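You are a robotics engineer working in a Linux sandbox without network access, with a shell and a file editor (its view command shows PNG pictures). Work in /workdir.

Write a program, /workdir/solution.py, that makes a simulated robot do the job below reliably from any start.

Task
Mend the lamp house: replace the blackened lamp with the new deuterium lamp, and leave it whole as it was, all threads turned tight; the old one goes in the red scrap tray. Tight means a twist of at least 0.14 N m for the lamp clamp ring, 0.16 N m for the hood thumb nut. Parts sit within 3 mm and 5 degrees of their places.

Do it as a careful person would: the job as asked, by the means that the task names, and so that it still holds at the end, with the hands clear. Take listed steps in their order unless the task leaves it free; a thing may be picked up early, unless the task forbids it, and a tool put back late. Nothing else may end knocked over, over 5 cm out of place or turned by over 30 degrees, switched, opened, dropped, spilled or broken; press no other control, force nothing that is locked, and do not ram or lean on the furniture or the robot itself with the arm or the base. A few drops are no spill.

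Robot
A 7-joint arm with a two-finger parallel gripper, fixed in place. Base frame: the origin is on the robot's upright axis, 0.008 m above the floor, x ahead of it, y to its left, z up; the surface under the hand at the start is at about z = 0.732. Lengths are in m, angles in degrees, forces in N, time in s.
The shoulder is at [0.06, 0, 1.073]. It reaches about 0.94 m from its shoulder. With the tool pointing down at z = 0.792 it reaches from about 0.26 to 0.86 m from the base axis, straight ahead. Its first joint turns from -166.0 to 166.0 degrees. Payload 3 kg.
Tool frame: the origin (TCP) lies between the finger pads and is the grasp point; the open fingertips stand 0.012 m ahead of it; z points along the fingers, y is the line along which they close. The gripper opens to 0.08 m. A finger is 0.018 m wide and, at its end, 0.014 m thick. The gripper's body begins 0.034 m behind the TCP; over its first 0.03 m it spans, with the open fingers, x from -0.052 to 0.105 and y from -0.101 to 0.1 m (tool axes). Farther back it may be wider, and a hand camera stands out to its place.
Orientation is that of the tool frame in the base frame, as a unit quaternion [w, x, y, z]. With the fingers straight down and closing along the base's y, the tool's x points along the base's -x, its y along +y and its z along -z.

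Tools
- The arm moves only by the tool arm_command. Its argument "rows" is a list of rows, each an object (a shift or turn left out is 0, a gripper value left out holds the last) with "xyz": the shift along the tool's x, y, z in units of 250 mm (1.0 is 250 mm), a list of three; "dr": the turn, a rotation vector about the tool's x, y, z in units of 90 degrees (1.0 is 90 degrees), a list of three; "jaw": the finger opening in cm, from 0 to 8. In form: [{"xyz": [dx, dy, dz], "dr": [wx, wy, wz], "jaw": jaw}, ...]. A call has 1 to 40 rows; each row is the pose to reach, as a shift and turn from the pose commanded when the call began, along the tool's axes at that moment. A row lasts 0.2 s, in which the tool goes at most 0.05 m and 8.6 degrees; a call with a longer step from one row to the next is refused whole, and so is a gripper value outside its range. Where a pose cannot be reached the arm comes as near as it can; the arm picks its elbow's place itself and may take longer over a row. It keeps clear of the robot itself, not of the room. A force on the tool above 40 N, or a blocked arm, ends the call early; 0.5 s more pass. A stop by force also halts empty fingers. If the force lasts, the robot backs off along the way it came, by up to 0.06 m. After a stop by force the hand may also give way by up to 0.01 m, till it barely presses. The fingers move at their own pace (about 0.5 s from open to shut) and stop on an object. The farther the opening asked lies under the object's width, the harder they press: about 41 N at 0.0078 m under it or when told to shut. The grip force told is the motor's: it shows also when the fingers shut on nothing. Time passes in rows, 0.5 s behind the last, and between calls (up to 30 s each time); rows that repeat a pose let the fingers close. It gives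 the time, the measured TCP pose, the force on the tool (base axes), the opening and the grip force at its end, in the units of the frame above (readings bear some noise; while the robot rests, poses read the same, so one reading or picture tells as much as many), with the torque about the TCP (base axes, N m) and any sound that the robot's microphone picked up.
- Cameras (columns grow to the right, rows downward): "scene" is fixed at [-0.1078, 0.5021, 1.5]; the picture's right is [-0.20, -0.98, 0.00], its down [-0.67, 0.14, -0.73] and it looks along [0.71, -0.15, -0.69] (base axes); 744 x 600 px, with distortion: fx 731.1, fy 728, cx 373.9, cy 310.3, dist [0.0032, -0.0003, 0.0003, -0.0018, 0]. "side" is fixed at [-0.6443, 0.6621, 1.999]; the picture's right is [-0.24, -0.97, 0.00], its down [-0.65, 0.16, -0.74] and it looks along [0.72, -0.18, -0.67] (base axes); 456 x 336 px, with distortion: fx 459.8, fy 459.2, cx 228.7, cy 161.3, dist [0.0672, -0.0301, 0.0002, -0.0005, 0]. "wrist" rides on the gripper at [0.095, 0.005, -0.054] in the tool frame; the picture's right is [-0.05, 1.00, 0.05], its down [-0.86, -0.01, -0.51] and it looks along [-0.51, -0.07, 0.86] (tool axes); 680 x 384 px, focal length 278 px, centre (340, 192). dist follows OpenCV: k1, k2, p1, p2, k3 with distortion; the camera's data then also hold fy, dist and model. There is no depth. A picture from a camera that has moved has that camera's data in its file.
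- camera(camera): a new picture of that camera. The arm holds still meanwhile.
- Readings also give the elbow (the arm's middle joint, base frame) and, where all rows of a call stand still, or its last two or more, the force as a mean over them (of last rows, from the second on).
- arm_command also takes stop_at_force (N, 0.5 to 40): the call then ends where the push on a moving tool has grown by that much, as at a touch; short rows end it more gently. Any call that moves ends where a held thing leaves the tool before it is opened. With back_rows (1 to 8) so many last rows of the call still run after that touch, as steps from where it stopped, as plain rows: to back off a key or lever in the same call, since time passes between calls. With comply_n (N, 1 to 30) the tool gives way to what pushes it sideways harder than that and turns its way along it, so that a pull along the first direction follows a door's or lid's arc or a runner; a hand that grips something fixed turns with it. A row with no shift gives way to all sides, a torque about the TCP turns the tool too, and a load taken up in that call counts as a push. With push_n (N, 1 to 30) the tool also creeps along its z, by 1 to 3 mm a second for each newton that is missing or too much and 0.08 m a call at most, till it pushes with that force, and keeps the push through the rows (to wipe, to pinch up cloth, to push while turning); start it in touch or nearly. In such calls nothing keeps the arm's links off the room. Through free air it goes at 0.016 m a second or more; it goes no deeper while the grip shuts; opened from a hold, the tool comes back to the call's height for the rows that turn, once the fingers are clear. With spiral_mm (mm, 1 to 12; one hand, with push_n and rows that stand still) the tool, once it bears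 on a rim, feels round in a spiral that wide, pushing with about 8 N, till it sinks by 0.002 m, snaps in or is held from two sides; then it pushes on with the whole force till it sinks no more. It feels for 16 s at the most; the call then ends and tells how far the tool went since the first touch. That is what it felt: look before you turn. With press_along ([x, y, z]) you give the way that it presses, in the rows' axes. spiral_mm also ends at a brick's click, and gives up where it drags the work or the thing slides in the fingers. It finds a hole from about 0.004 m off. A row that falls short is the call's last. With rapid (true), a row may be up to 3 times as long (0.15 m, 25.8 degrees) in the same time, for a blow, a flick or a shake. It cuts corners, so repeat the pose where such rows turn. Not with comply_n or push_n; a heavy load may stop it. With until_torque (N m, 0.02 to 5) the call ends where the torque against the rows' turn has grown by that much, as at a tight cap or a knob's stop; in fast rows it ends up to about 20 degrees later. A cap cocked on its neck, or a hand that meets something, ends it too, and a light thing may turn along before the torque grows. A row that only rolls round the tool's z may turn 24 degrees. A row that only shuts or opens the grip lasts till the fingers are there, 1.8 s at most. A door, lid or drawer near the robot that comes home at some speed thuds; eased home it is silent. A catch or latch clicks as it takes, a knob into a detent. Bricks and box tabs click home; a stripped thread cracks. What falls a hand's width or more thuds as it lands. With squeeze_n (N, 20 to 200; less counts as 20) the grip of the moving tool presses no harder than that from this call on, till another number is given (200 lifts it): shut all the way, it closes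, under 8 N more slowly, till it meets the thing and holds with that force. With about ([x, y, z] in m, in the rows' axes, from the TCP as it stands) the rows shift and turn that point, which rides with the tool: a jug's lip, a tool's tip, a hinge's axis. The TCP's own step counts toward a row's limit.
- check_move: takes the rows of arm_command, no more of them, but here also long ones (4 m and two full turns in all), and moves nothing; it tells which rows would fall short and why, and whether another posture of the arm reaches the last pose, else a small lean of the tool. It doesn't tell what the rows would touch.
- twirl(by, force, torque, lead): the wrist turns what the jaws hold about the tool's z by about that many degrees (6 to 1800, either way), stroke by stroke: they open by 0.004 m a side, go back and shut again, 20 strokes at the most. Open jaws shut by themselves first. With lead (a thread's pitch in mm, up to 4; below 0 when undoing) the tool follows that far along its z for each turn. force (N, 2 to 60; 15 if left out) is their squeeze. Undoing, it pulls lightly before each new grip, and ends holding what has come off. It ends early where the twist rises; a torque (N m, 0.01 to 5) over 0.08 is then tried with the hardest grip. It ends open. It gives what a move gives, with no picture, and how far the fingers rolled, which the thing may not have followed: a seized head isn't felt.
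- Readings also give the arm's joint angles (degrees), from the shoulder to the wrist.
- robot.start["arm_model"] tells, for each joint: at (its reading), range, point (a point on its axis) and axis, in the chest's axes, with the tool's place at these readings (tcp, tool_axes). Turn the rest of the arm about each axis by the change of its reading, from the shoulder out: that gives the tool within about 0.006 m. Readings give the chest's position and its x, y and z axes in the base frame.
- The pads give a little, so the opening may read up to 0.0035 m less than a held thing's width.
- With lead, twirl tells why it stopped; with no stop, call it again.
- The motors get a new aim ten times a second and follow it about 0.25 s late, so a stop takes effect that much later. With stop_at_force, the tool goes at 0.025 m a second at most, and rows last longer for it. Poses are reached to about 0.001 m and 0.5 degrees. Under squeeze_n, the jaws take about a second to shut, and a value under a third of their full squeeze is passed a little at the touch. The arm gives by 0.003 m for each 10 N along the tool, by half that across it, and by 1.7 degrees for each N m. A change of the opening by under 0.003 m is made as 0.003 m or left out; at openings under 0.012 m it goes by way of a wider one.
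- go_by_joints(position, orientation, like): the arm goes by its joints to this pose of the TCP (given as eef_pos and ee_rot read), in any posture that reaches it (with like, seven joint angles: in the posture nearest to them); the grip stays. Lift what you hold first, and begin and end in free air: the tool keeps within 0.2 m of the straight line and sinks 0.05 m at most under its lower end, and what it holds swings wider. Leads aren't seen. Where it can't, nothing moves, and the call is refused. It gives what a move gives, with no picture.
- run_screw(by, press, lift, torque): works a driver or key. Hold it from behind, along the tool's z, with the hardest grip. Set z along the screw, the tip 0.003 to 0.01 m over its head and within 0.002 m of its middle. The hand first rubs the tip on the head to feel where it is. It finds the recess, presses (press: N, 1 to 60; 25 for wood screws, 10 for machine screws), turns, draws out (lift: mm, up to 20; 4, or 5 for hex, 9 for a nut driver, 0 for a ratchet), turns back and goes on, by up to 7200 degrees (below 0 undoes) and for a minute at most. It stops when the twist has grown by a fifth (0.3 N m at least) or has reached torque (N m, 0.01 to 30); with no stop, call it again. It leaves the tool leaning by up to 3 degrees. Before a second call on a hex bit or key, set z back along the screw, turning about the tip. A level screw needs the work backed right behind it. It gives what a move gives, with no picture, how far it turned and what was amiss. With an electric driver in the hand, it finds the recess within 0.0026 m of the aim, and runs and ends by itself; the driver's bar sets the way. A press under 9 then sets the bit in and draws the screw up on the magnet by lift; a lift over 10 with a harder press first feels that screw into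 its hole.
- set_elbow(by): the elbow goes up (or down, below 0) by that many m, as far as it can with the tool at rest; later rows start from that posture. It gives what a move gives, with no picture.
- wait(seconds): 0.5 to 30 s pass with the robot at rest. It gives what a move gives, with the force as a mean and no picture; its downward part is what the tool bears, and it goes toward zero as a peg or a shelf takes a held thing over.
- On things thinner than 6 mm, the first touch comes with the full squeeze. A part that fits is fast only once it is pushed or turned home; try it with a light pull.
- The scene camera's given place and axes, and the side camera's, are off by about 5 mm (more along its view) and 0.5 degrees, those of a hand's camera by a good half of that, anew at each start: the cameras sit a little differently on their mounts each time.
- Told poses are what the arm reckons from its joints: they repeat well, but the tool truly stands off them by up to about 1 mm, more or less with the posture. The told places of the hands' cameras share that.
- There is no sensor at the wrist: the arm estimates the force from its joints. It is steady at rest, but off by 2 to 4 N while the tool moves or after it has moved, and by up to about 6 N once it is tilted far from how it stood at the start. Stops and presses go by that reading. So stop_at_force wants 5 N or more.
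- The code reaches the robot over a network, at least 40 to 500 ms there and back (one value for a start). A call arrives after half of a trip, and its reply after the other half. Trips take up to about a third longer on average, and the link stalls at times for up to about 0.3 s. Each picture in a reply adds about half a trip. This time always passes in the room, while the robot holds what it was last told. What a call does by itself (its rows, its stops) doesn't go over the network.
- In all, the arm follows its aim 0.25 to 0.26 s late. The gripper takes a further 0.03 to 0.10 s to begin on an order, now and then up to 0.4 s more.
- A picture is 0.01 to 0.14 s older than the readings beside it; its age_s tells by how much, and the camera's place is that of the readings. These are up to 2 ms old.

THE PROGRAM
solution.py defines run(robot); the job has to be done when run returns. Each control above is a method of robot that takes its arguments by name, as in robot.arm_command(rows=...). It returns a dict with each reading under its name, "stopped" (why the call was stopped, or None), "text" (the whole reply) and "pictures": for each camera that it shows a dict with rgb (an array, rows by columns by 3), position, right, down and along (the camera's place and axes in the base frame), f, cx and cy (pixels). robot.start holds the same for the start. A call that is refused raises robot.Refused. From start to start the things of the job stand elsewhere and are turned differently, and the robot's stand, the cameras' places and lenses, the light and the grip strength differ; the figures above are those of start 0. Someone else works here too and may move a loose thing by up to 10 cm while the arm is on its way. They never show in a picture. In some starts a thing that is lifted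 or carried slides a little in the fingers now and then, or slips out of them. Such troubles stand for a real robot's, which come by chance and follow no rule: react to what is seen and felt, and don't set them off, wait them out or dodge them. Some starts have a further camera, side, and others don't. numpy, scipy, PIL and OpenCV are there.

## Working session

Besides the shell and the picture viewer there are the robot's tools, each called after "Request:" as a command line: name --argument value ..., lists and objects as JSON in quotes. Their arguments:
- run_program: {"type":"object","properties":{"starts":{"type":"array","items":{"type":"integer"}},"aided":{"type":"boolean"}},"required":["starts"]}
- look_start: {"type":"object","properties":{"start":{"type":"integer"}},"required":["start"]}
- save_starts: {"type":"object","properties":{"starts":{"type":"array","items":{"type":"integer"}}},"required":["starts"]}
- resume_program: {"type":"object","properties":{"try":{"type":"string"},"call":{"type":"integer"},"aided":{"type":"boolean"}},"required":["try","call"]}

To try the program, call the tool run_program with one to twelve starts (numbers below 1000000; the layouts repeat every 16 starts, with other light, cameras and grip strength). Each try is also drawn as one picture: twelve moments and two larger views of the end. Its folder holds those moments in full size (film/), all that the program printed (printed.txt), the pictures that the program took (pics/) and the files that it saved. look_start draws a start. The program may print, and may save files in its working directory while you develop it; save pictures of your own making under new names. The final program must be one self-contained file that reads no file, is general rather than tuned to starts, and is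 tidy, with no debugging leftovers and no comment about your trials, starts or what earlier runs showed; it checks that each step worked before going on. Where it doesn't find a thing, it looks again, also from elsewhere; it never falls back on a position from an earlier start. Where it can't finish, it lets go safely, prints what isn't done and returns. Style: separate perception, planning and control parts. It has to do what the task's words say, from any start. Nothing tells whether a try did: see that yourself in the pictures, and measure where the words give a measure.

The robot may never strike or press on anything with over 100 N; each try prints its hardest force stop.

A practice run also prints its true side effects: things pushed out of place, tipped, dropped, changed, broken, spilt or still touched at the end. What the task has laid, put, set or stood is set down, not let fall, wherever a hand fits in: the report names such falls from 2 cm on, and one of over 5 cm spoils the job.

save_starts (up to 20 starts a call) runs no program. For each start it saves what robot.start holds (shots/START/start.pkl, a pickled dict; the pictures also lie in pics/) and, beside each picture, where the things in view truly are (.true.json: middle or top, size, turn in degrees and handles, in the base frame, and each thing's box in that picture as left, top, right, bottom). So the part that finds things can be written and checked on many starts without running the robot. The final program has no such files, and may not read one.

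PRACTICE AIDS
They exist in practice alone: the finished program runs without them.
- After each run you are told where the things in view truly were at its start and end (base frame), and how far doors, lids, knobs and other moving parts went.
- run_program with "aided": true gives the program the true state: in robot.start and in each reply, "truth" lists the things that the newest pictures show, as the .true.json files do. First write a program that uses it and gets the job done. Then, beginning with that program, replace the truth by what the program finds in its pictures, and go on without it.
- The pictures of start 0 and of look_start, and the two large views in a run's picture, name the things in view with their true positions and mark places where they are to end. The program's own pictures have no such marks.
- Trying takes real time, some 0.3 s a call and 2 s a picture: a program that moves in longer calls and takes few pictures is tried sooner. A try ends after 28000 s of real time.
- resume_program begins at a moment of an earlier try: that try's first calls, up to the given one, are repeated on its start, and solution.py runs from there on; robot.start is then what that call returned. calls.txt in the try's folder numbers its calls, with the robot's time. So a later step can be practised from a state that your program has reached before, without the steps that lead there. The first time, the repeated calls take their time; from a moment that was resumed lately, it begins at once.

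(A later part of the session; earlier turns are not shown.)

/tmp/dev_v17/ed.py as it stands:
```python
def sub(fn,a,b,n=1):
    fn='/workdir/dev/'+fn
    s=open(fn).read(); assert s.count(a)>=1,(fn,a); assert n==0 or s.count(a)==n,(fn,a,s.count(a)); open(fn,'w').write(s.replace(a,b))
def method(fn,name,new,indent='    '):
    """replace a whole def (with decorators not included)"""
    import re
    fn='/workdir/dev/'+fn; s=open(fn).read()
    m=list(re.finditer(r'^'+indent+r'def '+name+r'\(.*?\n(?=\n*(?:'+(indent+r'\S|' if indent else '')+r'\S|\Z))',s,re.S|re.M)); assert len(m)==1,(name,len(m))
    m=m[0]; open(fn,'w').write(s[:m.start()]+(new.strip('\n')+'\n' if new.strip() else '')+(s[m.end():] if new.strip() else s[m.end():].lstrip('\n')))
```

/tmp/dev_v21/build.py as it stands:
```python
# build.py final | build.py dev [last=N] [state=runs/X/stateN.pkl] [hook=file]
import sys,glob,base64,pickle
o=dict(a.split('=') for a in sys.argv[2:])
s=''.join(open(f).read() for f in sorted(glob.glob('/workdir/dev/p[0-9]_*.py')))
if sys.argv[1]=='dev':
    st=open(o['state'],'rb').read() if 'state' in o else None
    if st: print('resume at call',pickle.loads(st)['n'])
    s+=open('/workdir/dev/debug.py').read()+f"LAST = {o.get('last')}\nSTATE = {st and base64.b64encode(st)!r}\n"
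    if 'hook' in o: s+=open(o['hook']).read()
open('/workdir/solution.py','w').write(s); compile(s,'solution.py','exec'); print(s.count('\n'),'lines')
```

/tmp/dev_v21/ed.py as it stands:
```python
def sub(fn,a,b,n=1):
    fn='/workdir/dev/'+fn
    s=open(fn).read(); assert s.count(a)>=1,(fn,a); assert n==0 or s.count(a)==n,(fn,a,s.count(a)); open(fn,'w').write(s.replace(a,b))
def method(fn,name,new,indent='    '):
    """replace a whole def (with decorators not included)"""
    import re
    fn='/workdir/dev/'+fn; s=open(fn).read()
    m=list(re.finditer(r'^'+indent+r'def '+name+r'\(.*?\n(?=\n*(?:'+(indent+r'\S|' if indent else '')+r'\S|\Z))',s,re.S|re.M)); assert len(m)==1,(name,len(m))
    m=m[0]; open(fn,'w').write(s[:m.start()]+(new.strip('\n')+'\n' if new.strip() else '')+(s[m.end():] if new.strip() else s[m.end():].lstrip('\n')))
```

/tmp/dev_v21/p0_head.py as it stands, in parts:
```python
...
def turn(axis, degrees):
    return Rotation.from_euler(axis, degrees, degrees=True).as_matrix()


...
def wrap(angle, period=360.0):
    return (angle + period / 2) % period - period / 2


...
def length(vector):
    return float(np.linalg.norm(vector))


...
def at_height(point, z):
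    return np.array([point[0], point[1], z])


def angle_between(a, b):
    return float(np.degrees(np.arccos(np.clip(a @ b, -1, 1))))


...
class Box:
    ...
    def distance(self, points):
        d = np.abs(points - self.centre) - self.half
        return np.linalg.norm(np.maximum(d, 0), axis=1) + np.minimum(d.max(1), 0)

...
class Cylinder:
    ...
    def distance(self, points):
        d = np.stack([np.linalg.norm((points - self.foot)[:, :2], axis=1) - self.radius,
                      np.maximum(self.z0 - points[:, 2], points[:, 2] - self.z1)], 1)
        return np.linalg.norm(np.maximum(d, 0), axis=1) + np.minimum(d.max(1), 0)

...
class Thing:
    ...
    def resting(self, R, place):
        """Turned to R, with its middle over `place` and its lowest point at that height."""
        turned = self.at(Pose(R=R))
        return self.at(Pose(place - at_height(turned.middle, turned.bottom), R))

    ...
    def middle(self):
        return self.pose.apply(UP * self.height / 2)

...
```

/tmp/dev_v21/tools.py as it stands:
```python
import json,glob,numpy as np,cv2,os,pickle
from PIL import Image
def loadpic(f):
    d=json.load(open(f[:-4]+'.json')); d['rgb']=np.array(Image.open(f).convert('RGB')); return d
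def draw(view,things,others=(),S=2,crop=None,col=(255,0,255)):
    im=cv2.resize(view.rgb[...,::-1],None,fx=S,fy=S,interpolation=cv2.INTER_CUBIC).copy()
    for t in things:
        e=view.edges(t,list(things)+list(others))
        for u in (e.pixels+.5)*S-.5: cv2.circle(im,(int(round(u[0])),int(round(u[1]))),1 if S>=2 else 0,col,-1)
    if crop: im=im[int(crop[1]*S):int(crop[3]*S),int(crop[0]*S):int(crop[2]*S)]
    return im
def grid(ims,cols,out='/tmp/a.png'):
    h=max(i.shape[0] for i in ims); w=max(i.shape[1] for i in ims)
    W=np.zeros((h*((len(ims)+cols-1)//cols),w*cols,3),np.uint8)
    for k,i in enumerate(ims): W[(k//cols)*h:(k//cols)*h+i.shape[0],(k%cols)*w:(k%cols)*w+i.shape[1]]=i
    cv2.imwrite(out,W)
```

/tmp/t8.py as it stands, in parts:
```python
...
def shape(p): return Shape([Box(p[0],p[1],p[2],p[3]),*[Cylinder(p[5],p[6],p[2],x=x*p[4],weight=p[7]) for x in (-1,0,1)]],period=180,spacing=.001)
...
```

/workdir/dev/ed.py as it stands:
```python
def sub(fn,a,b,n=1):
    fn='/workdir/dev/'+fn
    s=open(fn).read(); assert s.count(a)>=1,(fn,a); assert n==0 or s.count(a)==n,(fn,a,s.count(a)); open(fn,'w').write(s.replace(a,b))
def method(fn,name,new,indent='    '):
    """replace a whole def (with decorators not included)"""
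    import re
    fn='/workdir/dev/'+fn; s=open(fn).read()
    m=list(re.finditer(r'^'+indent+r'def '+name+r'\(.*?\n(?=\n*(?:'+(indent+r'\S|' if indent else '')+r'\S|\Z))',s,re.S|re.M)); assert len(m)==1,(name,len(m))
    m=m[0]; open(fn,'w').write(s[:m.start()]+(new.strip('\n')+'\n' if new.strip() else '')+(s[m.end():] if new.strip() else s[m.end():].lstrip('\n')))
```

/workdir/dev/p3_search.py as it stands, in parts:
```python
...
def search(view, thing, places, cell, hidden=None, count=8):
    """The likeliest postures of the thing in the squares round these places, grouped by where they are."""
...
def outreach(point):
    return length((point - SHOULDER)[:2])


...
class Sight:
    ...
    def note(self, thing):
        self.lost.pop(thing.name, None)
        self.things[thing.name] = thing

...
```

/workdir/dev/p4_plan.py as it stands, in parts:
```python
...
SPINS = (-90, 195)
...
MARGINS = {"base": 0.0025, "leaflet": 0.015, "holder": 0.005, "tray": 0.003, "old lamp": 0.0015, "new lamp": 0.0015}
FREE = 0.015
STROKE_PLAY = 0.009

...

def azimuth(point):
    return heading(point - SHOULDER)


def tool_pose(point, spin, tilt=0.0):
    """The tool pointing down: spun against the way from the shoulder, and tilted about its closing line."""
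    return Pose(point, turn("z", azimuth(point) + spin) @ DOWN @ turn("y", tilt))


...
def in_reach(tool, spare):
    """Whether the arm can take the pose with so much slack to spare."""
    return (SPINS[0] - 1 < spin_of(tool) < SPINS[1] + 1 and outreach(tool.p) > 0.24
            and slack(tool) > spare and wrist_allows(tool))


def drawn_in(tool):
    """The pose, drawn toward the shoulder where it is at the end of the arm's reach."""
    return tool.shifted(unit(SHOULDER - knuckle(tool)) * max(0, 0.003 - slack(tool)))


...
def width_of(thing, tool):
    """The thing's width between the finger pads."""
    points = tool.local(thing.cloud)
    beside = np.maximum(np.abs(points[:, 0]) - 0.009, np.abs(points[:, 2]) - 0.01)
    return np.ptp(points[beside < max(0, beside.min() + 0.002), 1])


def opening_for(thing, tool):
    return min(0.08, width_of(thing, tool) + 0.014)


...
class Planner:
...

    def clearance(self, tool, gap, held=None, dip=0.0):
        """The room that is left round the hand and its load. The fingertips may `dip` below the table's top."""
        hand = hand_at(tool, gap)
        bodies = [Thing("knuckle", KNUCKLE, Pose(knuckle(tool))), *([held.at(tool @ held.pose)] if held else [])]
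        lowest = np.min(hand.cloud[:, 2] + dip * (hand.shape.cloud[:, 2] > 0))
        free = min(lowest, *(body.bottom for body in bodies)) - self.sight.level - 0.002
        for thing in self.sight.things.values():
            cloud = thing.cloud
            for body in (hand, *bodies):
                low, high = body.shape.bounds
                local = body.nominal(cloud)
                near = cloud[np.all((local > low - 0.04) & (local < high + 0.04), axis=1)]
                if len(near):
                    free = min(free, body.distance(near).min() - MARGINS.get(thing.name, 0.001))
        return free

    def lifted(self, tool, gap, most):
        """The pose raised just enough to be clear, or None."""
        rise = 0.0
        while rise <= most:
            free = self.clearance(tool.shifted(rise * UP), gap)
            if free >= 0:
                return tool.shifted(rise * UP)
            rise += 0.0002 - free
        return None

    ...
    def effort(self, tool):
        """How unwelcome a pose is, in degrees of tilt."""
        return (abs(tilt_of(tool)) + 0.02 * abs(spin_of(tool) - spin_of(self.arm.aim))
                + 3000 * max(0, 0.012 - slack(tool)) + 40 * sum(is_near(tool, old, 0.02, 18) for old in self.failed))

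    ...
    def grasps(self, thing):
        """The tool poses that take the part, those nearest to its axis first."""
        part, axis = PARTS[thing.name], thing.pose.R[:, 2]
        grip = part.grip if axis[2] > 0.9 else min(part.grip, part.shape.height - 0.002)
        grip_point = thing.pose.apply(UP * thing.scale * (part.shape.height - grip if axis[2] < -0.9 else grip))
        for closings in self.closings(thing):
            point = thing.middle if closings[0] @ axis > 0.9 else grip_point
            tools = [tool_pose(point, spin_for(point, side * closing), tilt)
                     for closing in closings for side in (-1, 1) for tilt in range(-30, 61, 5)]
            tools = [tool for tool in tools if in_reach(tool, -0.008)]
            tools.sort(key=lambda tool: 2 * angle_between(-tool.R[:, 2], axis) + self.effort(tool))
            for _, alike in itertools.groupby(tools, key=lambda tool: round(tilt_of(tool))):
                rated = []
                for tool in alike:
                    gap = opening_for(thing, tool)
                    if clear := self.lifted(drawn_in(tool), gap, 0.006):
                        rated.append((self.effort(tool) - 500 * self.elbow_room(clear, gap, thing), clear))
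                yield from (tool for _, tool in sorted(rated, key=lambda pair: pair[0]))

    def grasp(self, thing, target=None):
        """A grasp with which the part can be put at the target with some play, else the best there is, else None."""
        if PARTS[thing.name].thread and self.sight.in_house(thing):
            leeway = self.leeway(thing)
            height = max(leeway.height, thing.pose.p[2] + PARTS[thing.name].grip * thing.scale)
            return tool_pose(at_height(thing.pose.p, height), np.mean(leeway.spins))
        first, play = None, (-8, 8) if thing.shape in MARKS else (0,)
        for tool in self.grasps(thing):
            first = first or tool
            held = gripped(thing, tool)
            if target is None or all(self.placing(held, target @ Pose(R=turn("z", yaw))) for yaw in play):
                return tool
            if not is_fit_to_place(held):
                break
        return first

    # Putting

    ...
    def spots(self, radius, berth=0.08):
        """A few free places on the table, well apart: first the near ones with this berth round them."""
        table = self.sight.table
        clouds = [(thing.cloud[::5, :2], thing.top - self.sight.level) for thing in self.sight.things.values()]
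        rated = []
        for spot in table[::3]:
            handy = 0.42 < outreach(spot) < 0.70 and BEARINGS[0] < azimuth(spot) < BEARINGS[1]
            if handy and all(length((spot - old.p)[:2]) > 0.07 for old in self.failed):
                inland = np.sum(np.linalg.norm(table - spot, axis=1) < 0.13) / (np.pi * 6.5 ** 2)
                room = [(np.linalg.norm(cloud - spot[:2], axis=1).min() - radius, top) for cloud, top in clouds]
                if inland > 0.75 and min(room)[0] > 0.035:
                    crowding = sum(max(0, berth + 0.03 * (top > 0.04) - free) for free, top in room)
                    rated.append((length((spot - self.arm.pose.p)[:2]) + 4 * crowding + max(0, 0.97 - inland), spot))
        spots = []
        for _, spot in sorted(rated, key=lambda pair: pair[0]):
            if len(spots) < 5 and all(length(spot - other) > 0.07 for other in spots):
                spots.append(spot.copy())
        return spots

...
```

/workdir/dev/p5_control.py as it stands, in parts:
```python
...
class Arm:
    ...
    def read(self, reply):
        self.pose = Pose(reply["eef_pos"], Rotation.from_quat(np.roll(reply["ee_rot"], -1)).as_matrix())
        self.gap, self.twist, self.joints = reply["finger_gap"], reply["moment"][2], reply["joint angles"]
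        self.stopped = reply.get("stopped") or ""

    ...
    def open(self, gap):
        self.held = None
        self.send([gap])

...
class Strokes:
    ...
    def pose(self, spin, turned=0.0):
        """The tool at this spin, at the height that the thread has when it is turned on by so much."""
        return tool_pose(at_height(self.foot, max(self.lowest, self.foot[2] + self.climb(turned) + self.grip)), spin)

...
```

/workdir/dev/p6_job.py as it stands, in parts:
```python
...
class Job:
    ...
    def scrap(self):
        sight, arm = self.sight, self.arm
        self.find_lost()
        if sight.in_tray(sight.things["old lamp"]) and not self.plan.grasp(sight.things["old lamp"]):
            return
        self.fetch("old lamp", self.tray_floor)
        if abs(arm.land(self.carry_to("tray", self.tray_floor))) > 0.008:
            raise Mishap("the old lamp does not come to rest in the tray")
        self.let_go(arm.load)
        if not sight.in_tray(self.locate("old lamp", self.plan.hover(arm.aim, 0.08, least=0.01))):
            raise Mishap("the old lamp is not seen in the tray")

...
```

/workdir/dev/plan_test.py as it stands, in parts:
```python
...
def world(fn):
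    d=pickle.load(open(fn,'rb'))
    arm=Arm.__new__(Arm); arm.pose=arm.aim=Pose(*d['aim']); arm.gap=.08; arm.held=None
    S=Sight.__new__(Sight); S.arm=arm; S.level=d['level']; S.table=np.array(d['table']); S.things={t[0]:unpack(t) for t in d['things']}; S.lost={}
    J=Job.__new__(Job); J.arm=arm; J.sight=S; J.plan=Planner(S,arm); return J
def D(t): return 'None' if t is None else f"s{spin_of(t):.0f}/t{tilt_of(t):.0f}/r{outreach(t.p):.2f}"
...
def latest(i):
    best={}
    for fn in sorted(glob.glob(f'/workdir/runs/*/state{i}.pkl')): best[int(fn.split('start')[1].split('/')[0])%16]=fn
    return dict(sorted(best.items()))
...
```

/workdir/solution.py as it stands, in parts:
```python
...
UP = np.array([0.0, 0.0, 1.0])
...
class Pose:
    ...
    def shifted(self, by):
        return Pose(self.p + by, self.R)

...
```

```bash
cd /workdir && cat dev/lib.py; cat dev/plan_test.py | cut -c1-220
```

```text
import sys,time; sys.path.insert(0,'/workdir/dev')
from tools import *; from summ import truth
for _f in sorted(glob.glob('/workdir/dev/p[0-9]_*.py')): exec(compile(open(_f).read(),_f,'exec'))
SHOTS=sorted(map(int,os.listdir('/workdir/shots')))
def start(s): return pickle.load(open(f'/workdir/shots/{s}/start.pkl','rb'))
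def f(v,n=1): return '['+' '.join(f'{a:.{n}f}' for a in v)+']'
def cam_in_tool(s):
    d=start(s); tool=Pose(d['eef_pos'],Rotation.from_quat(np.roll(d['ee_rot'],-1)).as_matrix())
    return tool.inverse()@View(d['pictures']['wrist']).told
def wview(fn,s,gap,mount):
    v=View(loadpic(fn)); tool=v.told@cam_in_tool(s).inverse(); v.hand=fingers_at(tool,gap); m=np.array(mount,float); m[:3]/=1e3
    return v.mount(m),tool
SHAPES = {k: v for k, v in list(globals().items()) if isinstance(v, Shape)}
def unpack(t): return Thing(t[0], SHAPES[t[1]], Pose(t[2], t[3]), t[4])
def ctxs(run): return pickle.load(open(f'/workdir/runs/{run}/ctx.pkl','rb'))
def ctx(run,k):
    """-> sight, view, ctx dict of the k-th picture of a run"""
    C=ctxs(run); c=C[k]; fs=sorted((x for x in glob.glob(f'/workdir/runs/{run}/pics/*.png') if '/000_' not in x),key=lambda x:int(x.split('/')[-1].split('_')[0]))
    arm=Arm.__new__(Arm); arm.pose=arm.aim=Pose(*c['pose']); arm.gap=c['gap']; arm.held=c['held'] and unpack(c['held'])
    S=Sight.__new__(Sight); S.arm=arm; S.mounts=c['mounts']; S.level=c['level']; S.things={t[0]:unpack(t) for t in c['things']}; S.lost={t[0]:unpack(t) for t in c['lost']}
    S.table=next((x['table'] for x in C[::-1] if x['table'] is not None),np.zeros((0,3)))
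    c['file']=fs[len(fs)-len(C)+k]; v=View(loadpic(c['file'])).mount(S.mounts[c['camera']]); v.hand=(fingers_at if c['camera']=='wrist' else hand_at)(Pose(*c['hand']),c['gap'])
    return S,v,c
exec(open('/workdir/dev/lib.py').read())
def world(fn):
    d=pickle.load(open(fn,'rb'))
    arm=Arm.__new__(Arm); arm.pose=arm.aim=Pose(*d['aim']); arm.gap=.08; arm.held=None
    S=Sight.__new__(Sight); S.arm=arm; S.level=d['level']; S.table=np.array(d['table']); S.things={t[0]:unpack(t) for t in d['things']}; S.lost={}
    J=Job.__new__(Job); J.arm=arm; J.sight=S; J.plan=Planner(S,arm); return J
def D(t): return 'None' if t is None else f"s{spin_of(t):.0f}/t{tilt_of(t):.0f}/r{outreach(t.p):.2f}"
def pick(J,name,target=None):
    th=J.sight.things[name]; tool=J.plan.grasp(th,target)
    if not tool: return None
    J.arm.pose=J.arm.aim=tool; J.arm.held=gripped(th,tool); J.arm.gap=width_of(th,tool); del J.sight.things[name]; return tool
def park(J):
    tool=J.plan.parking(J.arm.held)
    if not tool: return None
    J.arm.pose=J.arm.aim=tool; J.sight.note(J.arm.load.settled(J.sight.level)); J.arm.held=None; J.arm.gap=.08; return tool
def fetch(J,name,target):
    out=[]; J.plan.failed.clear()
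    for _ in range(7):
        t=pick(J,name,target); out.append('g:'+D(t))
        if not t: return False,out
        p=J.plan.placing(J.arm.held,target)
        if p: out.append('P:'+D(p)); J.arm.pose=J.arm.aim=p; J.sight.note(J.arm.load); J.arm.held=None; return True,out
        t=park(J); out.append('k:'+D(t))
        if not t: return False,out
        J.plan.failed.append(t)
    return False,out
def latest(i):
    best={}
    for fn in sorted(glob.glob(f'/workdir/runs/*/state{i}.pkl')): best[int(fn.split('start')[1].split('/')[0])%16]=fn
    return dict(sorted(best.items()))
if __name__=='__main__':
  if sys.argv[1]=='job':
    for lay,fn in latest(1).items():
        J=world(fn); t0=time.time(); o=[]
        for n in ["left nut", "right nut", "hood", "heat shield", "clamp ring"]:
            if PARTS[n].thread: L=J.plan.leeway(J.sight.things[n]); o.append(f"{(L.height-J.sight.seated(n).pose.p[2])*1e3:.1f}{tuple(map(int,L.spins))}")
            a=pick(J,n); b=a and park(J)
            if not b: o.append(n+' FAIL')
        o.append(fetch(J,'old lamp',J.tray_floor()))
        for n in ['new lamp',"clamp ring","heat shield","hood","right nut","left nut"]:
            r=fetch(J,n,J.entry(n))
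            if n=='new lamp' or not r[0] or len(r[1])>2: o.append((n,r))
        print(lay,f'{time.time()-t0:.0f}s',*o)
  if sys.argv[1]=='fall':
    rng=np.random.default_rng(int(sys.argv[2])); L=list(latest(7).items())
    for name in sys.argv[3].split(','):
      name=name.replace('_',' '); res=[]
      for k in range(int(sys.argv[4])):
        lay,fn=L[rng.integers(len(L))]; J=world(fn); S=J.sight; th=S.things.pop(name); t0=time.time()
        while True:
            c=[th.middle,S.things['base'].pose.p][rng.integers(2)]; place=at_height(c+rng.normal(size=3)*.07,S.level)
            R=turn('z',rng.uniform(0,360))@th.shape.rests[rng.integers(len(th.shape.rests))]; t=th.resting(R,place)
            if all(o.distance(t.cloud).min()>0 for o in S.things.values()) and S.things['leaflet'].pose.local(place)[1]<0: break
        S.note(t); d={n:o.distance(t.cloud).min() for n,o in S.things.items() if n!=name}; n=min(d,key=d.get)
        ok,out=fetch(J,name,J.entry(name)); res.append(f"{len(out)//2 if ok else 'X'}")
        if not ok or len(out)>10: print('  ',name,lay,f"tilt {t.pose.tilt:.0f} near {n} {d[n]*1e3:.0f} r={outreach(place):.2f}",*out,f'{time.time()-t0:.0f}s')
      print(name,*res,flush=True)
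  if sys.argv[1]=='yaw':
    for lay,fn in latest(7).items():
        o=[]
        for yaw in range(0,180,30):
            J=world(fn); S=J.sight; th=S.things['new lamp']; th.pose=th.pose@Pose(R=turn('z',yaw)); t0=time.time()
            ok,out=fetch(J,'new lamp',J.entry('new lamp')); o.append(f"{len(out)//2 if ok else 'X'}{out[-1][1:-6]}({time.time()-t0:.0f}s)")
        print(lay,*o,flush=True)
```

```bash
cd /workdir && cat dev/p3_search.py | sed -n 150,422p
```

```text
        carried = [self.arm.load] if self.arm.held else []
        return [other for other in [*self.things.values(), *carried] if other.name != thing.name]

    def seated(self, name):
        """The part as it sits in the house."""
        base = self.things["base"]
        return Thing(name, PARTS[name].shape, base.pose @ Pose(np.multiply(PARTS[name].seat, base.scale)), base.scale)

    def in_house(self, thing):
        """Whether this is a part at its seat, or somewhere on its thread."""
        if thing.name not in PARTS:
            return False
        off, rise = thing.pose.p - self.seated(thing.name).pose.p, 0.01 if PARTS[thing.name].thread else 0.003
        return length(off[:2]) < 0.003 and off[2] < rise and thing.pose.tilt < 6

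    def is_square(self, part):
        """Whether the part's marks, if it has any, are in line with the house."""
        marks = MARKS.get(part.shape)
        return not marks or abs(wrap(part.pose.yaw - self.things["base"].pose.yaw, marks.period)) < 5

    def in_tray(self, thing):
        return np.all(np.abs(self.things["tray"].nominal(thing.middle)) < TRAY.bounds[1] + (-0.008, -0.008, 0.012))

    def is_aside(self, thing):
        """Whether the thing is on the table, well away from the house."""
        return thing.bottom < self.level + 0.002 and self.things["base"].distance(thing.cloud).min() > 0.08

    # The house and the room

    def find_house(self, view):
        """Note the closed house and its leaflet where this picture shows them; whether it shows the house."""
        house = Thing("base", CLOSED_HOUSE, Pose())
        places = busy_places(view, ~view.dark & (grown(view.dark, 25) > 0), self.level, house.height / 2, 0.12)
        guesses = itertools.chain(*search(view, house, places, 0.12, count=4))
        score, house = best_fit([view], guesses, LEVEL, (), reaches=(7, 6, 5, 4, 3, 2), scale=0.03)
        if score < 0.7:
            return False
        facing = house.pose.R[:, 1] @ (house.pose.p - SHOULDER) > 0
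        self.level = house.pose.p[2]
        self.note(house if facing else house.at(house.pose @ Pose(R=turn("z", 180))))
        self.find_leaflet(view)
        return True

    def find_leaflet(self, view):
        """Look for the leaflet that stands behind the house."""
        house = [thing for thing in self.things.values() if thing.name != "leaflet"]
        behind = self.things["base"].pose @ Pose((0, 0.18, 0))
        guesses = [Thing("leaflet", LEAFLET, behind @ Pose(R=turn("z", yaw) @ turn("x", -LEAFLET_LEAN)), size)
                   for yaw in range(-45, 46, 5) for size in np.arange(0.8, 1.11, 0.05)]
        hidden = view.cover([*house, view.hand])
        finds = sorted((scan(view, guess, 0.15, 4, hidden) for guess in guesses), key=lambda find: -find[0])
        score, leaflet = best_fit([view], [thing for _, thing in finds[:8]], SLIDING, house,
                                  reaches=(10, 8, 6, 4, 3, 2), scale=0.05)
        if score > SEEN:
            self.note(leaflet)

    def sight_house(self, view):
        """The match and the place of the closed house in this picture, given roughly where it is."""
        house = self.things["base"]
        guesses = [scan(view, house.at(house.pose @ Pose(rise * UP, turn("z", yaw))), 0.08, 5)[1]
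                   for rise in (-0.008, 0.008) for yaw in (-2, 2)]
        return best_fit([view], guesses, LEVEL, (), reaches=(10, 8, 6, 4, 3, 2))

    def measure_house(self, views):
        """Fit the closed house and the hand camera's mounting to views from all round; whether all bear that out.

        The first guess is what the views agree on when each is taken by itself.
        """
        singles = [self.sight_house(view) for view in views]
        rows = [score ** 4 * np.hstack([np.eye(3), -view.pose.R]) for view, (score, _) in zip(views, singles)]
        places = [score ** 4 * house.pose.p for score, house in singles]
        place, shift = np.split(np.linalg.lstsq(np.vstack([*rows, 0.05 * np.eye(6)[3:]]),
                                                np.hstack([*places, np.zeros(3)]), rcond=None)[0], 2)
        house = max(singles, key=lambda find: find[0])[1]
        house.pose = Pose(place, house.pose.R)
        mount = fit(views, [house], [(0.01, 0.01, 0.02, 0, 0, 10)], reaches=(12, 10, 8, 6, 4, 3, 2, 2), scale=0.02,
                    mount=self.mounts["wrist"] + np.append(shift, np.zeros(3)))
        if min(match(view, house, ()) for view in views) < SEEN:
            return False
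        self.mounts["wrist"], self.level = mount, house.pose.p[2]
        self.note(house)
        return True

    def measure_parts(self, views, level, hood_top):
        """Fit the outer parts and the camera's mounting, given the heights of the table and the hood."""
        mount = self.mounts["wrist"] + np.append(views[0].pose.R.T @ UP * (level - self.level), np.zeros(3))
        for thing in self.things.values():
            thing.pose = thing.pose.shifted((level - self.level) * UP)
        self.level = self.table[:, 2] = level
        self.note(Thing("base", BASE, self.things["base"].pose, (hood_top - level) / HOOD_TOP))
        outside = [self.things["base"], *map(self.seated, ("hood", "left nut", "right nut"))]
        self.mounts["wrist"] = fit(views, outside, [SLIDING, SLIDING, LEVEL, LEVEL], reaches=(8, 6, 5, 4, 3, 2, 2),
                                   mount=mount)
        base, hood, left, right = outside
        base.pose = Pose(at_height((left.pose.p + right.pose.p) / 2, level),
                         turn("z", heading(right.pose.p - left.pose.p)))
        for part in [hood, left, right, *map(self.seated, ("heat shield", "clamp ring", "old lamp"))]:
            self.note(part)

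    def align_scene(self, view):
        """Correct the fixed camera's place by the house."""
        house = self.things["base"]
        score, shown = best_fit([view], [scan(view, house, 0.08, 3)[1]], SLIDING, ())
        if score > 0.7:
            self.mounts["scene"][:3] += view.pose.R.T @ (house.pose.p - shown.pose.p)
            view.mount(self.mounts["scene"])

    def take_stock(self, overview, views):
        """Note what the fixed camera shows round the house, and how far the table goes."""
        self.align_scene(overview)
        self.find_leaflet(overview)
        house = self.things["base"]
        for name, shape in (("tray", TRAY), ("holder", HOLDER), ("new lamp", NEW_LAMP)):
            thing = Thing(name, shape, house.pose, house.scale)
            if finds := self.finds(overview, thing):
                self.note(finds[0][1])
            elif name != "holder":
                self.lose(thing)
        self.map_table([overview, *views])

    def map_table(self, views):
        """Keep the points round the house at which some picture shows the table."""
        points = self.things["base"].pose.p + lattice(0.6, 0.02)
        bare = np.zeros(len(points), bool)
        for view in views:
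            pixels = np.round(view.project(points)).astype(int)
            shown = view.shows(pixels)
            bare[shown] |= (view.dark | view.cover(self.things.values(), 8))[pixels[shown, 1], pixels[shown, 0]]
        self.table = points[bare]

    # Loose things

    def finds(self, view, thing, near=None, on=None):
        """Where this picture may show the thing, on the table or `on` another: scores and things, the best first."""
        others = self.others(thing)
        level = on.pose.p[2] + SURFACES[on.name] * on.scale if on else self.level
        hidden = view.cover([view.hand, *(other for other in others if other is not on)])
        if on:
            hidden |= view.lines([on])
        clue = (view.coloured(thing.shape.colour) if thing.shape.colour else view.sharp) & (grown(hidden, 3) == 0)
        cell = max(0.04, 1.2 * thing.radius)
        places = busy_places(view, patches(view, clue, thing, level), level, thing.height / 3, cell)
        places = [place for place in places
                  if (near is None or length((place - near)[:2]) < cell + 0.02)
                  and (on.distance([place])[0] < cell if on else self.on_table(view, place))]
        finds = []
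        for group in search(view, thing, places, cell, hidden, count=5):
            score, found = best_fit([view], group, SLIDING, others, reaches=(4, 3, 2, 2), scale=size_doubt(thing))
            if not on or on.distance([at_height(found.middle, level)])[0] < 0.007:
                finds.append((score * (1 - clutter(view, found, hidden)), found))
        return sorted((find for find in finds if find[0] > 0.45), key=lambda find: -find[0])

    @staticmethod
    def on_table(view, place):
        """Whether the picture shows the dark table top round this place."""
        pixels = np.clip(np.round(view.project(place + lattice(0.06, 0.02))).astype(int), 0, view.size - 1)
        return view.dark[pixels[:, 1], pixels[:, 0]].mean() > 0.1

    def track(self, view, thing):
        """The loose thing, if this picture shows it at or near its known place."""
        others = self.others(thing)
        guesses = [thing, scan(view, thing, 0.02, 2, others=others)[1]]
        score, found = best_fit([view], guesses, SLIDING, others, reaches=(6, 5, 4, 3, 2, 2), scale=size_doubt(thing))
        return found if score > SEEN and clutter(view, found, view.cover([view.hand, *others])) < 0.5 else None

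    def refresh(self, view):
        """Note where the loose things in plain view are, should they have been moved."""
        for thing in list(self.things.values()):
            if thing.name in ("base", "leaflet") or self.in_house(thing) or view.pixel_size(thing.middle) > 0.0012:
                continue
            others = self.others(thing)
            if view.edges(thing, others).share > 0.7 and match(view, thing, others) < SEEN:
                if found := self.track(view, thing):
                    self.note(found)
                elif (finds := self.finds(view, thing)) and finds[0][0] > 0.65:
                    self.note(finds[0][1])

    def check(self, view, name):
        """Note where the picture shows this thing; if it doesn't, the thing is lost."""
        thing = self.things[name]
        if name == "base" or self.in_house(thing):
            if not self.follow_house(view):
                raise Moved("the lamp house is not seen in its place")
            if name == "base":
                return
            score, found = self.on_seat([view], name)
            found = self.things[name] if score > 0.45 else None
        else:
            found = self.track(view, thing)
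        self.update(thing, found and facing(view, found, self.others(found)))

    def on_seat(self, views, name):
        """The match and the place of a part that is in the house, or anywhere on its thread."""
        part, rises = self.seated(name), (0, 0.003, 0.006) if PARTS[name].thread else (0,)
        guesses = [part.at(part.pose.shifted(rise * UP)) for rise in rises]
        return best_fit(views, guesses, ON_AXIS, self.others(part))

    def follow_house(self, view, afar=False):
        """Keep the house and all that sits in it where the picture shows it; whether it does."""
        hood = self.things.get("hood")
        body = hood if hood and self.in_house(hood) else self.things["base"]
        house = [thing for thing in self.things.values() if thing.name == "base" or self.in_house(thing)]
        loose = [thing for thing in self.others(body) if thing not in house]
        guesses = [body.at(body.pose @ Pose(R=turn("z", yaw))) for yaw in (range(-40, 41, 8) if afar else (0,))]
        guesses = [body, *(scan(view, guess, 0.13 if afar else 0.02, 4 if afar else 2,
                                others=None if afar else self.others(body))[1] for guess in guesses)]
        fits = []
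        for guess in guesses:
            motion = guess.pose @ body.pose.inverse()
            moved = [thing.at(motion @ thing.pose) for thing in house]
            fits.append(best_fit([view], [guess], SLIDING, loose + moved, reaches=(8, 6) * afar + (5, 4, 3, 2, 2)))
        score, found = max(fits, key=lambda find: find[0])
        if score < (0.7 if afar else 0.5):
            return False
        if np.abs(found.cloud - body.cloud).max() < 0.002 or match(view, body, self.others(body)) > score - 0.15:
            trust = min(3 * (score - 0.7), 3 * (view.edges(body, self.others(body)).share - 0.25))
            found.pose = part_way(body.pose, found.pose, np.clip(trust, 0, 0.7))
        motion = found.pose @ body.pose.inverse()
        for thing in house:
            self.note(thing.at(motion @ thing.pose))
        return True

    def guesses(self, view, thing):
        """Where to look closer for a lost thing: in its seat, on the table, and on what stands there."""
        if thing.name in PARTS and length((thing.middle - self.seated(thing.name).middle)[:2]) < 0.03:
            score, found = self.on_seat([view], thing.name)
            if score > SEEN:
                yield found
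        for on in [None, *(other for other in self.others(thing) if other.name in SURFACES)]:
            yield from [found for _, found in self.finds(view, thing, on=on)[:2]]

    def identify(self, views, guess):
        """The thing as these close views show it near the guessed place, or None."""
        others = self.others(guess)
        guesses = [guess, *(found for view in views for _, found in self.finds(view, guess, near=guess.middle)[:3])]
        score, found = best_fit(views, guesses, SLIDING, others, scale=size_doubt(guess))
        if score < 0.7:
            score, found = best_fit(views, guesses, LOOSE, others, reaches=(9, 7, 5, 4, 3, 2, 2))
        alone = any(self.in_house(other) for other in others if other.shape in (OLD_LAMP, NEW_LAMP))
        return found if score > SEEN and (alone or not all(is_other_lamp(view, found) for view in views)) else None

    # The part in the hand

    def learn_grip(self, view):
        """Keep how the held part is turned and how it looks before it is lifted."""
        tool, held = view.hand.pose, self.arm.held
        part = facing(view, held.at(tool @ held.pose), self.others(held))
        score, shown = best_fit([view], [part], ALONG_FINGERS, self.others(held), axes=tool.R)
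        self.grip = score, tool.inverse() @ shown.pose
        self.arm.held = held.at(tool.inverse() @ part.pose)

    def follow_grip(self, view):
        """If the held part has slid in the fingers, note how it lies now; whether it has."""
        tool, held, (clear, before) = view.hand.pose, self.arm.held, self.grip
        others = self.others(held)
        still = match(view, held.at(tool @ before), others)
        if still > 0.75 * clear:
            return False

        def best(slides, freedom):
            guesses = [held.at(tool @ Pose((x, 0, z), turn("y", angle)) @ before) for x, z, angle in slides]
            return best_fit([view], guesses, freedom, others, axes=tool.R, reaches=(7, 5, 3, 2, 2))

        straight = best([(0, z, 0) for z in np.arange(-0.003, 0.022, 0.003)], ALONG_FINGERS)
        askew = best(itertools.product((-0.004, 0, 0.004), (0, 0.004), (-10, 0, 10)), BETWEEN_FINGERS)
        score, found = askew if askew[0] > straight[0] + 0.2 and straight[0] < 0.75 * clear else straight
        if score < max(SEEN, still + 0.15):
            return False
        self.grip = score, tool.inverse() @ found.pose
        self.arm.held = held.at(self.grip[1] @ before.inverse() @ held.pose)
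        return True
```

```bash
cd /workdir && cat dev/p1_shapes.py | sed -n 1,87p; grep -n "def rests" -B1 -A12 dev/p0_head.py; grep -n "def resting" -A22 dev/p0_head.py
```

```text
# =============================================================================
# The things and the hand, at their nominal sizes
# =============================================================================

STUD_X, STUD_TOP = 0.0524, 0.1153
BASE_TOP, PLATE_TOP, SOCKET_TOP, HOOD_TOP = 0.0248, 0.0309, 0.0465, 0.1096
TRAY_FLOOR = 0.004
LEAFLET_LEAN = 30
TABLE_ABOUT = 0.74
SURFACES = {"base": PLATE_TOP, "hood": HOOD_TOP - BASE_TOP, "tray": TRAY_FLOOR, "holder": 0.017}

ON_SIDE, UPSIDE_DOWN = turn("y", 90), turn("y", 180)

BASE = Shape([Box(0.0831, 0.050, 0, BASE_TOP, weight=0.4), Box(0.0624, 0.0315, BASE_TOP, PLATE_TOP),
              Cylinder(0.0238, PLATE_TOP, 0.0359), Cylinder(0.0176, 0.0359, SOCKET_TOP),
              *[Cylinder(0.0028, PLATE_TOP, STUD_TOP, x=x) for x in (-STUD_X, STUD_X)]],
             [Hole(0.0124, (0, 0, SOCKET_TOP))], period=180)
HOOD = Shape([Box(0.0679, 0.0368, 0, 0.0848), Box(0.0148, 0.0083, 0.0848, 0.105, weight=0.5)],
             [Hole(0.0039, (x, 0, 0.0848)) for x in (-STUD_X, STUD_X)], period=180, rests=[turn("x", 90), ON_SIDE])
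NUT = Shape([Cylinder(0.0069, 0, 0.0045), Cylinder(0.0117, 0.0045, 0.0166)],
            [Hole(0.003, (0, 0, 0.0166)), Hole(0.003, (0, 0, 0.0001), -UP)],
            rests=[ON_SIDE, UPSIDE_DOWN], spacing=0.0015)
WINDOWS = [Hole(0.0056, turn("z", yaw) @ (0.0272, 0, 0.0433), turn("z", yaw)[:, 0]) for yaw in (0, 90, 180, 270)]
SHIELD = Shape([Cylinder(0.0275, 0, 0.0703)], [Hole(0.0075, (0, 0, 0.0703)), Hole(0.0255, (0, 0, 0), -UP), *WINDOWS],
               period=90, rests=[ON_SIDE, UPSIDE_DOWN])
RING = Shape([Cylinder(0.0224, 0, 0.0185)], [Hole(0.0144, (0, 0, 0.0185)), Hole(0.0185, (0, 0, 0), -UP)],
             rests=[ON_SIDE, UPSIDE_DOWN], colour=(42, 25, 0.3), spacing=0.002)
NEW_LAMP, OLD_LAMP = (Shape([Cylinder(0.0102, 0, 0.012), Cylinder(0.0169, 0.012, 0.015),
                             Cylinder(0.0135, 0.015, 0.0634, dome=0.009, opaque=dark)],
                            rests=[turn("y", 95)], spacing=0.002) for dark in (False, True))
BULB = Shape([Cylinder(0.009, 0.028, 0.056)])
CLOSED_HOUSE = Shape([Box(0.0831, 0.050, 0, BASE_TOP), Box(0.0679, 0.0368, BASE_TOP, HOOD_TOP),
                      Box(0.0148, 0.0083, HOOD_TOP, 0.130, weight=0.5),
                      *[Cylinder(0.0117, HOOD_TOP, 0.127, weight=0.5, x=x) for x in (-STUD_X, STUD_X)]], period=180)
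LEAFLET = Shape([Box(0.227, 0.001, 0, 0.329)], spacing=0.008, grain=0.012)
HOLDER = Shape([Box(0.034, 0.034, 0, 0.023)], [Hole(0.011, (0, 0, 0.023))], period=90, colour=(210, 30, 0.48))
TRAY = Shape([Box(0.057, 0.042, 0, TRAY_FLOOR, weight=0.2),
              *[Box(0.058, 0.001, TRAY_FLOOR, 0.029, y=y) for y in (-0.046, 0.046)],
              *[Box(0.001, 0.043, TRAY_FLOOR, 0.029, x=x) for x in (-0.061, 0.061)]], period=180, colour=(0, 22, 0.5))

# What shows how a round part is turned: the shield's windows, and the lamp's electrode on its wires.
MARKS = {
    SHIELD: Shape([Cylinder(0.0275, 0, 0.0703, weight=0.4)], WINDOWS, period=90, spacing=0.002),
    NEW_LAMP: Shape([Box(0.0065, 0.0055, 0.0255, 0.0457),
                     *[Cylinder(0.0006, 0.015, 0.0255, weight=1.5, x=x) for x in (-0.0049, 0, 0.0049)]],
                    period=180, spacing=0.001),
}

# How each part is handled: where its foot sits in the house, how far above its
# foot it is gripped and how hard, from what lean it settles when it is let go,
# and its thread: the pitch, the height where it begins, and the twist of "tight".
Part = namedtuple("Part", "shape seat grip squeeze settles thread", defaults=[None])
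Thread = namedtuple("Thread", "pitch top tight")
PARTS = {
    "left nut": Part(NUT, (-STUD_X, 0, HOOD_TOP), 0.015, 42, 25, Thread(0.001, STUD_TOP, 0.16)),
    "right nut": Part(NUT, (STUD_X, 0, HOOD_TOP), 0.015, 42, 25, Thread(0.001, STUD_TOP, 0.16)),
    "hood": Part(HOOD, (0, 0, BASE_TOP), 0.099, 42, 12),
    "heat shield": Part(SHIELD, (0, 0, PLATE_TOP), 0.060, 30, 15),
    "clamp ring": Part(RING, (0, 0, 0.0415), 0.0215, 32, 25, Thread(0.0015, 0.0457, 0.14)),
    "old lamp": Part(OLD_LAMP, (0, 0, 0.0354), 0.046, 20, 6),
    "new lamp": Part(NEW_LAMP, (0, 0, 0.0354), 0.046, 20, 6),
}
LONGEST_THREAD = 0.011

SHOULDER = np.array([0.06, 0.0, 1.073])


@lru_cache(maxsize=None)
def hand_shape(gap_mm):
    """The gripper with its camera and the wrist behind it, in the tool frame."""
    inner = gap_mm / 2000
    fingers = [Box(half_x, thick / 2, z0, z1, y=side * (inner + thick / 2)) for side in (-1, 1)
               for half_x, thick, z0, z1 in ((0.009, 0.015, -0.008, 0.012), (0.011, 0.028, -0.034, -0.008))]
    return Shape([*fingers, Box(0.019, 0.101, -0.055, -0.034), Box(0.032, 0.104, -0.105, -0.055),
                  Box(0.013, 0.018, -0.09, -0.045, x=-0.04), Box(0.021, 0.03, -0.085, -0.04, x=0.089),
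                  Box(0.04, 0.015, -0.13, -0.07, x=0.06), Cylinder(0.05, -0.30, -0.105)], grain=0.03)


def hand_at(tool, gap):
    return Thing("hand", hand_shape(round(gap * 1000)), tool)


def fingers_at(tool, gap):
    """The part of the hand that its own camera sees."""
    return Thing("hand", Shape(hand_at(tool, gap).shape.solids[:4], grain=0.03), tool)


290:    def resting(self, R, place):
291-        """Turned to R, with its middle over `place` and its lowest point at that height."""
292-        turned = self.at(Pose(R=R))
293-        return self.at(Pose(place - at_height(turned.middle, turned.bottom), R))
294-
295-    def postures(self, place, step=15):
296-        """All the ways in which it can stand or lie there."""
297-        turns = [turn("z", yaw) for yaw in np.arange(0, self.shape.period or 1, step)]
298-        turns += [turn("z", yaw) @ R for R in self.shape.rests
299-                  for yaw in np.arange(0, 360 if abs(R[2, 2]) < 0.99 else self.shape.period or 1, step)]
300-        return [self.resting(R, place) for R in turns]
301-
302-    def settled(self, level):
303-        """In the nearest posture in which it can rest on a surface at this height."""
304-        axis = self.pose.R[:, 2]
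305-        if self.shape.boxy:
306-            ups = [self.pose.R @ R[2] * side for R in self.shape.rests for side in (-1, 1)] + [axis]
307-        else:
308-            aside = unit(np.cross(np.cross(axis, UP + 1e-6), axis))
309-            ups = [axis * R[2, 2] + aside * length(R[2, :2]) for R in self.shape.rests] + [axis]
310-        upright = swing(max(ups, key=lambda line: line[2]), UP)
311-        return self.resting(upright @ self.pose.R, at_height(self.middle, level))
312-
```

```bash
cd /workdir && python3 - <<'E'
# all real slips so far: where the part ended relative to where it slipped
import re,glob,numpy as np
n=0
for d in sorted(glob.glob('runs/0[123]*_start*')):
    try: L=open(d+'/log.txt').read().split('\n')
    except: continue
    if not any('STEP 6' in l for l in L): continue
    n+=1; slip=None
    for l in L:
        if 'slipped out' in l: slip=re.search(r'the (.*) slipped',l)[1]
        m=re.search(r'look_for (.*?)@\[(.*?)\].*-> .*@\[(.*?)\] yaw=\S+ tilt=(\S+)',l)
        if m and slip==m[1]:
            a,b=(np.array(m[i].split(),float) for i in (2,3)); print(d[5:].replace('_start','/'),m[1].split()[-1],f'{np.hypot(*(a-b)[:2]):.0f}mm t{float(m[4]):.0f}',end=' | '); slip=None
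print('\nruns',n)
E
```

```text
016/5 nut 1mm t0 | 016/5 hood 36mm t0 | 016/5 nut 68mm t3 | 016/5 nut 44mm t0 | 017/2 nut 95mm t90 | 017/8 hood 19mm t90 | 019/10 hood 0mm t0 | 019/14 nut 13mm t0 | 019/5 hood 1mm t0 | 019/5 ring 65mm t0 | 019/7 shield 1mm t0 | 021/17 ring 62mm t0 | 021/23 hood 1mm t0 | 021/34 shield 339mm t90 | 021/7 nut 14mm t0 | 022/121 nut 6mm t0 | 023/130 ring 1mm t0 | 023/135 hood 1mm t0 | 033/137 ring 0mm t0 | 033/210 ring 214mm t97 | 
runs 70
```

```bash
cd /workdir && cat > dev/roll_test.py <<'E'
import sys; _a=sys.argv; sys.argv=['x','none']
exec(open('/workdir/dev/plan_test.py').read())
from multiprocessing import Pool
L=list(latest(7).items())
def case(k):
    rng=np.random.default_rng(k); name=['left nut','clamp ring','heat shield','new lamp'][k%4]
    while True:
        lay,fn=L[rng.integers(len(L))]; J=world(fn); S=J.sight; th=S.things.pop(name)
        w=rng.uniform(); p0=at_height(w*th.middle+(1-w)*S.things['base'].pose.p,S.level); yaw=rng.uniform(0,360); way=turn('z',yaw)[:,1]
        rests=[th.shape.rests[0]]*2+([np.eye(3)] if k%4<2 else [])
        R=turn('z',yaw+rng.normal()*25)@rests[rng.integers(len(rests))]; last=None; hit=None
        for s in np.arange(0,rng.uniform(.05,.35),.002):
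            t=th.resting(R,p0+s*way); d={n:o.distance(t.cloud).min() for n,o in S.things.items() if length((o.middle-t.middle)[:2])<.35}
            if d and min(d.values())<0: hit=min(d,key=d.get); break
            last=t
        if last and np.linalg.norm(S.table[:,:2]-last.middle[:2],axis=1).min()<.03: break
    S.note(last); t0=time.time(); tool=J.plan.grasp(last)
    return name,lay,hit,round(last.pose.tilt),round(outreach(last.middle),2),D(tool),round(time.time()-t0)
if __name__=='__main__':
    with Pool(os.cpu_count()) as P: R=P.map(case,range(int(_a[1])),1)
    bad=[(k,*r) for k,r in enumerate(R) if r[5]=='None']
    print(len(R),'cases',sum(r[2] is not None for r in R),'against something',len(bad),'without grasp; max time',max(r[6] for r in R))
    print(' | '.join(f'{b[0]}:{b[1].split()[-1]} {b[3]} t{b[4]} r{b[5]}' for b in bad))
E
nproc; time OMP_NUM_THREADS=1 OPENBLAS_NUM_THREADS=1 python3 dev/roll_test.py 200
```

```text
2
200 cases 118 against something 59 without grasp; max time 2
1:ring None t90 r0.49 | 7:lamp leaflet t95 r0.86 | 10:shield base t90 r0.61 | 12:nut clamp ring t90 r0.65 | 16:nut new lamp t90 r0.7 | 18:shield None t90 r0.2 | 25:ring None t90 r0.67 | 27:lamp holder t95 r0.78 | 33:ring base t90 r0.58 | 35:lamp holder t95 r0.78 | 36:nut base t90 r0.58 | 37:ring leaflet t0 r0.79 | 39:lamp holder t95 r0.87 | 42:shield base t90 r0.65 | 45:ring tray t90 r0.62 | 46:shield tray t90 r0.68 | 48:nut hood t90 r0.52 | 49:ring right nut t90 r0.55 | 51:lamp leaflet t95 r0.76 | 52:nut hood t90 r0.51 | 54:shield base t90 r0.59 | 59:lamp holder t95 r0.76 | 63:lamp None t95 r0.89 | 64:nut holder t0 r0.78 | 66:shield holder t90 r0.86 | 72:nut holder t90 r0.72 | 79:lamp holder t95 r0.72 | 80:nut None t90 r0.58 | 83:lamp holder t95 r0.78 | 86:shield None t90 r0.5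 | 89:ring base t90 r0.71 | 90:shield None t90 r0.57 | 91:lamp holder t95 r0.74 | 97:ring base t0 r0.73 | 99:lamp base t95 r0.77 | 103:lamp heat shield t95 r0.48 | 107:lamp hood t95 r0.43 | 119:lamp leaflet t95 r0.8 | 122:shield new lamp t90 r0.51 | 131:lamp base t95 r0.79 | 136:nut heat shield t90 r0.53 | 140:nut base t0 r0.62 | 143:lamp base t95 r0.63 | 144:nut None t90 r0.57 | 148:nut base t90 r0.66 | 149:ring base t90 r0.66 | 159:lamp None t95 r0.34 | 163:lamp hood t95 r0.54 | 165:ring base t90 r0.59 | 171:lamp left nut t95 r0.54 | 176:nut hood t90 r0.57 | 179:lamp leaflet t95 r0.89 | 183:lamp base t95 r0.79 | 184:nut leaflet t90 r0.73 | 186:shield base t90 r0.56 | 188:nut base t90 r0.58 | 192:nut holder t90 r0.73 | 196:nut base t0 r0.64 | 199:lamp None t95 r0.7
real	0m20.445s
user	0m38.433s
sys	0m0.250s
```

```bash
cd /workdir && cp -r dev /tmp/dev_v33 && cp runs/033_start210/solution.py /tmp/sol_033.py && python3 - <<'E'
exec(open('/workdir/dev/ed.py').read())
sub('p4_plan.py','''    def clearance(self, tool, gap, held=None, dip=0.0):
''','''    def clearance(self, tool, gap, held=None, dip=0.0, margins=MARGINS):
''')
sub('p4_plan.py','MARGINS.get(thing.name, 0.001)','margins.get(thing.name, 0.001)')
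sub('p4_plan.py','''    def lifted(self, tool, gap, most):''','''    def lifted(self, tool, gap, most, margins=MARGINS):''')
sub('p4_plan.py','''            free = self.clearance(tool.shifted(rise * UP), gap)
''','''            free = self.clearance(tool.shifted(rise * UP), gap, margins=margins)
''')
sub('p4_plan.py','''    def grasp(self, thing, target=None):
''','''    def pinch(self, thing):
        """Any hold on a part in a tight place, be it askew, off its middle or close by other things. Or None."""
        rated = []
        for spin, tilt in itertools.product(range(*SPINS, 10), range(-45, 61, 15)):
            tool = tool_pose(thing.middle, spin, tilt)
            aside = np.cross(tool.R[:, 1], UP)
            rated += [(self.effort(tool) + 100 * abs(share), tool.shifted(share * np.ptp(thing.cloud @ aside) * aside))
                      for share in (-0.3, 0, 0.3)]
        tools = (drawn_in(tool) for _, tool in sorted(rated, key=lambda pair: pair[0]) if in_reach(tool, -0.008))
        clear = (self.lifted(tool, opening_for(thing, tool), 0.009, {"leaflet": 0.004})
                 for tool in tools if width_of(thing, tool) < 0.074)
        return next(filter(None, clear), None)

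    def grasp(self, thing, target=None):
''')
sub('p4_plan.py','''                break
        return first
''','''                break
        return first or self.pinch(thing)
''')
E
time OMP_NUM_THREADS=1 OPENBLAS_NUM_THREADS=1 python3 dev/roll_test.py 200
```

```text
200 cases 118 against something 1 without grasp; max time 3
18:shield None t90 r0.2
real	0m28.482s
user	0m54.311s
sys	0m0.589s
```

```bash
cd /workdir && python3 - <<'E'
exec(open('/workdir/dev/ed.py').read())
method('p4_plan.py','pinch','''
    def pinch(self, thing):
        """Any hold on a part in a tight place, be it askew, off its middle or close by other things. Or None."""
        rated = []
        for spin, tilt, off in itertools.product(range(*SPINS, 10), range(-45, 61, 15), (-0.3, 0, 0.3)):
            tool = tool_pose(thing.middle, spin, tilt)
            aside, skew = np.cross(tool.R[:, 1], UP), wrap(angle_between(tool.R[:, 1], thing.pose.R[:, 2]), 90)
            tool = tool.shifted(off * np.ptp(thing.cloud @ aside) * aside)
            if in_reach(tool, -0.008) and width_of(thing, tool) < 0.074:
                rated.append((self.effort(tool) + 2 * abs(skew) + 100 * abs(off), drawn_in(tool)))
        clear = (self.lifted(tool, opening_for(thing, tool), 0.009, NARROW_MARGINS) for tool in best_first(rated))
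        return next(filter(None, clear), None)
''')
sub('p4_plan.py','''FREE = 0.015
''','''NARROW_MARGINS = {"leaflet": 0.005}
FREE = 0.015
''')
sub('p4_plan.py','''def azimuth(point):''','''def best_first(rated):
    """The choices out of these pairs of a cost and a choice, the cheapest first."""
    return [choice for _, choice in sorted(rated, key=lambda pair: pair[0])]


def azimuth(point):''')
sub('p4_plan.py','yield from (tool for _, tool in sorted(rated, key=lambda pair: pair[0]))','yield from best_first(rated)')
sub('p4_plan.py','for _, spot in sorted(rated, key=lambda pair: pair[0]):','for spot in best_first(rated):')
sub('p6_job.py','not self.plan.grasp(sight.things["old lamp"]):','not any(self.plan.grasps(sight.things["old lamp"])):')
E
awk 'length>120' dev/p[0-9]_*.py; OMP_NUM_THREADS=1 OPENBLAS_NUM_THREADS=1 python3 dev/roll_test.py 200; python3 dev/build.py dev state=runs/033_start210/state8.pkl last=9
```

```text
200 cases 118 against something 1 without grasp; max time 2
18:shield None t90 r0.2
resume at call 333
2155 lines
```

Request:
resume_program --try "033_start210" --call 333 --aided true

```text
start 210: the program ran to its end; ended at 848 s after 129 calls; force stops 0; side effects: none; picture: runs/034_start210/film.png
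truly, at the start (base frame, m): new deuterium lamp middle [0.39, 0.463, 0.748], turned 123.0 degrees; lamp hood middle [0.607, 0.44, 0.812], turned -39.0 degrees; hood thumb nut middle [0.565, 0.474, 0.852], turned -39.0 degrees; hood thumb nut middle [0.649, 0.407, 0.852], turned -39.0 degrees; red scrap tray top [0.838, 0.281, 0.736], turned -49.0 degrees; lamp holder middle [0.451, 0.548, 0.744], turned -36.0 degrees
truly, at the end (base frame, m): new deuterium lamp middle [0.607, 0.44, 0.801], turned 142.0 degrees; heat shield middle [0.347, 0.321, 0.768], turned -27.0 degrees; lamp hood middle [0.526, 0.121, 0.786], turned -61.0 degrees; lamp clamp ring middle [0.469, 0.733, 0.756], turned -69.0 degrees; hood thumb nut middle [0.467, 0.301, 0.741], turned -1.0 degrees; hood thumb nut middle [0.667, 0.22, 0.741], turned -17.0 degrees; blackened lamp middle [0.84, 0.281, 0.769], turned -28.0 degrees; red scrap tray top [0.839, 0.281, 0.736], turned -49.0 degrees
8@333/635s Trouble: the clamp ring is nowhere to be seen.
Trouble: the clamp ring is nowhere to be seen.
Trouble: the clamp ring is nowhere to be seen.
Trouble: the clamp ring is nowhere to be seen.
Not done: fit the clamp ring
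```

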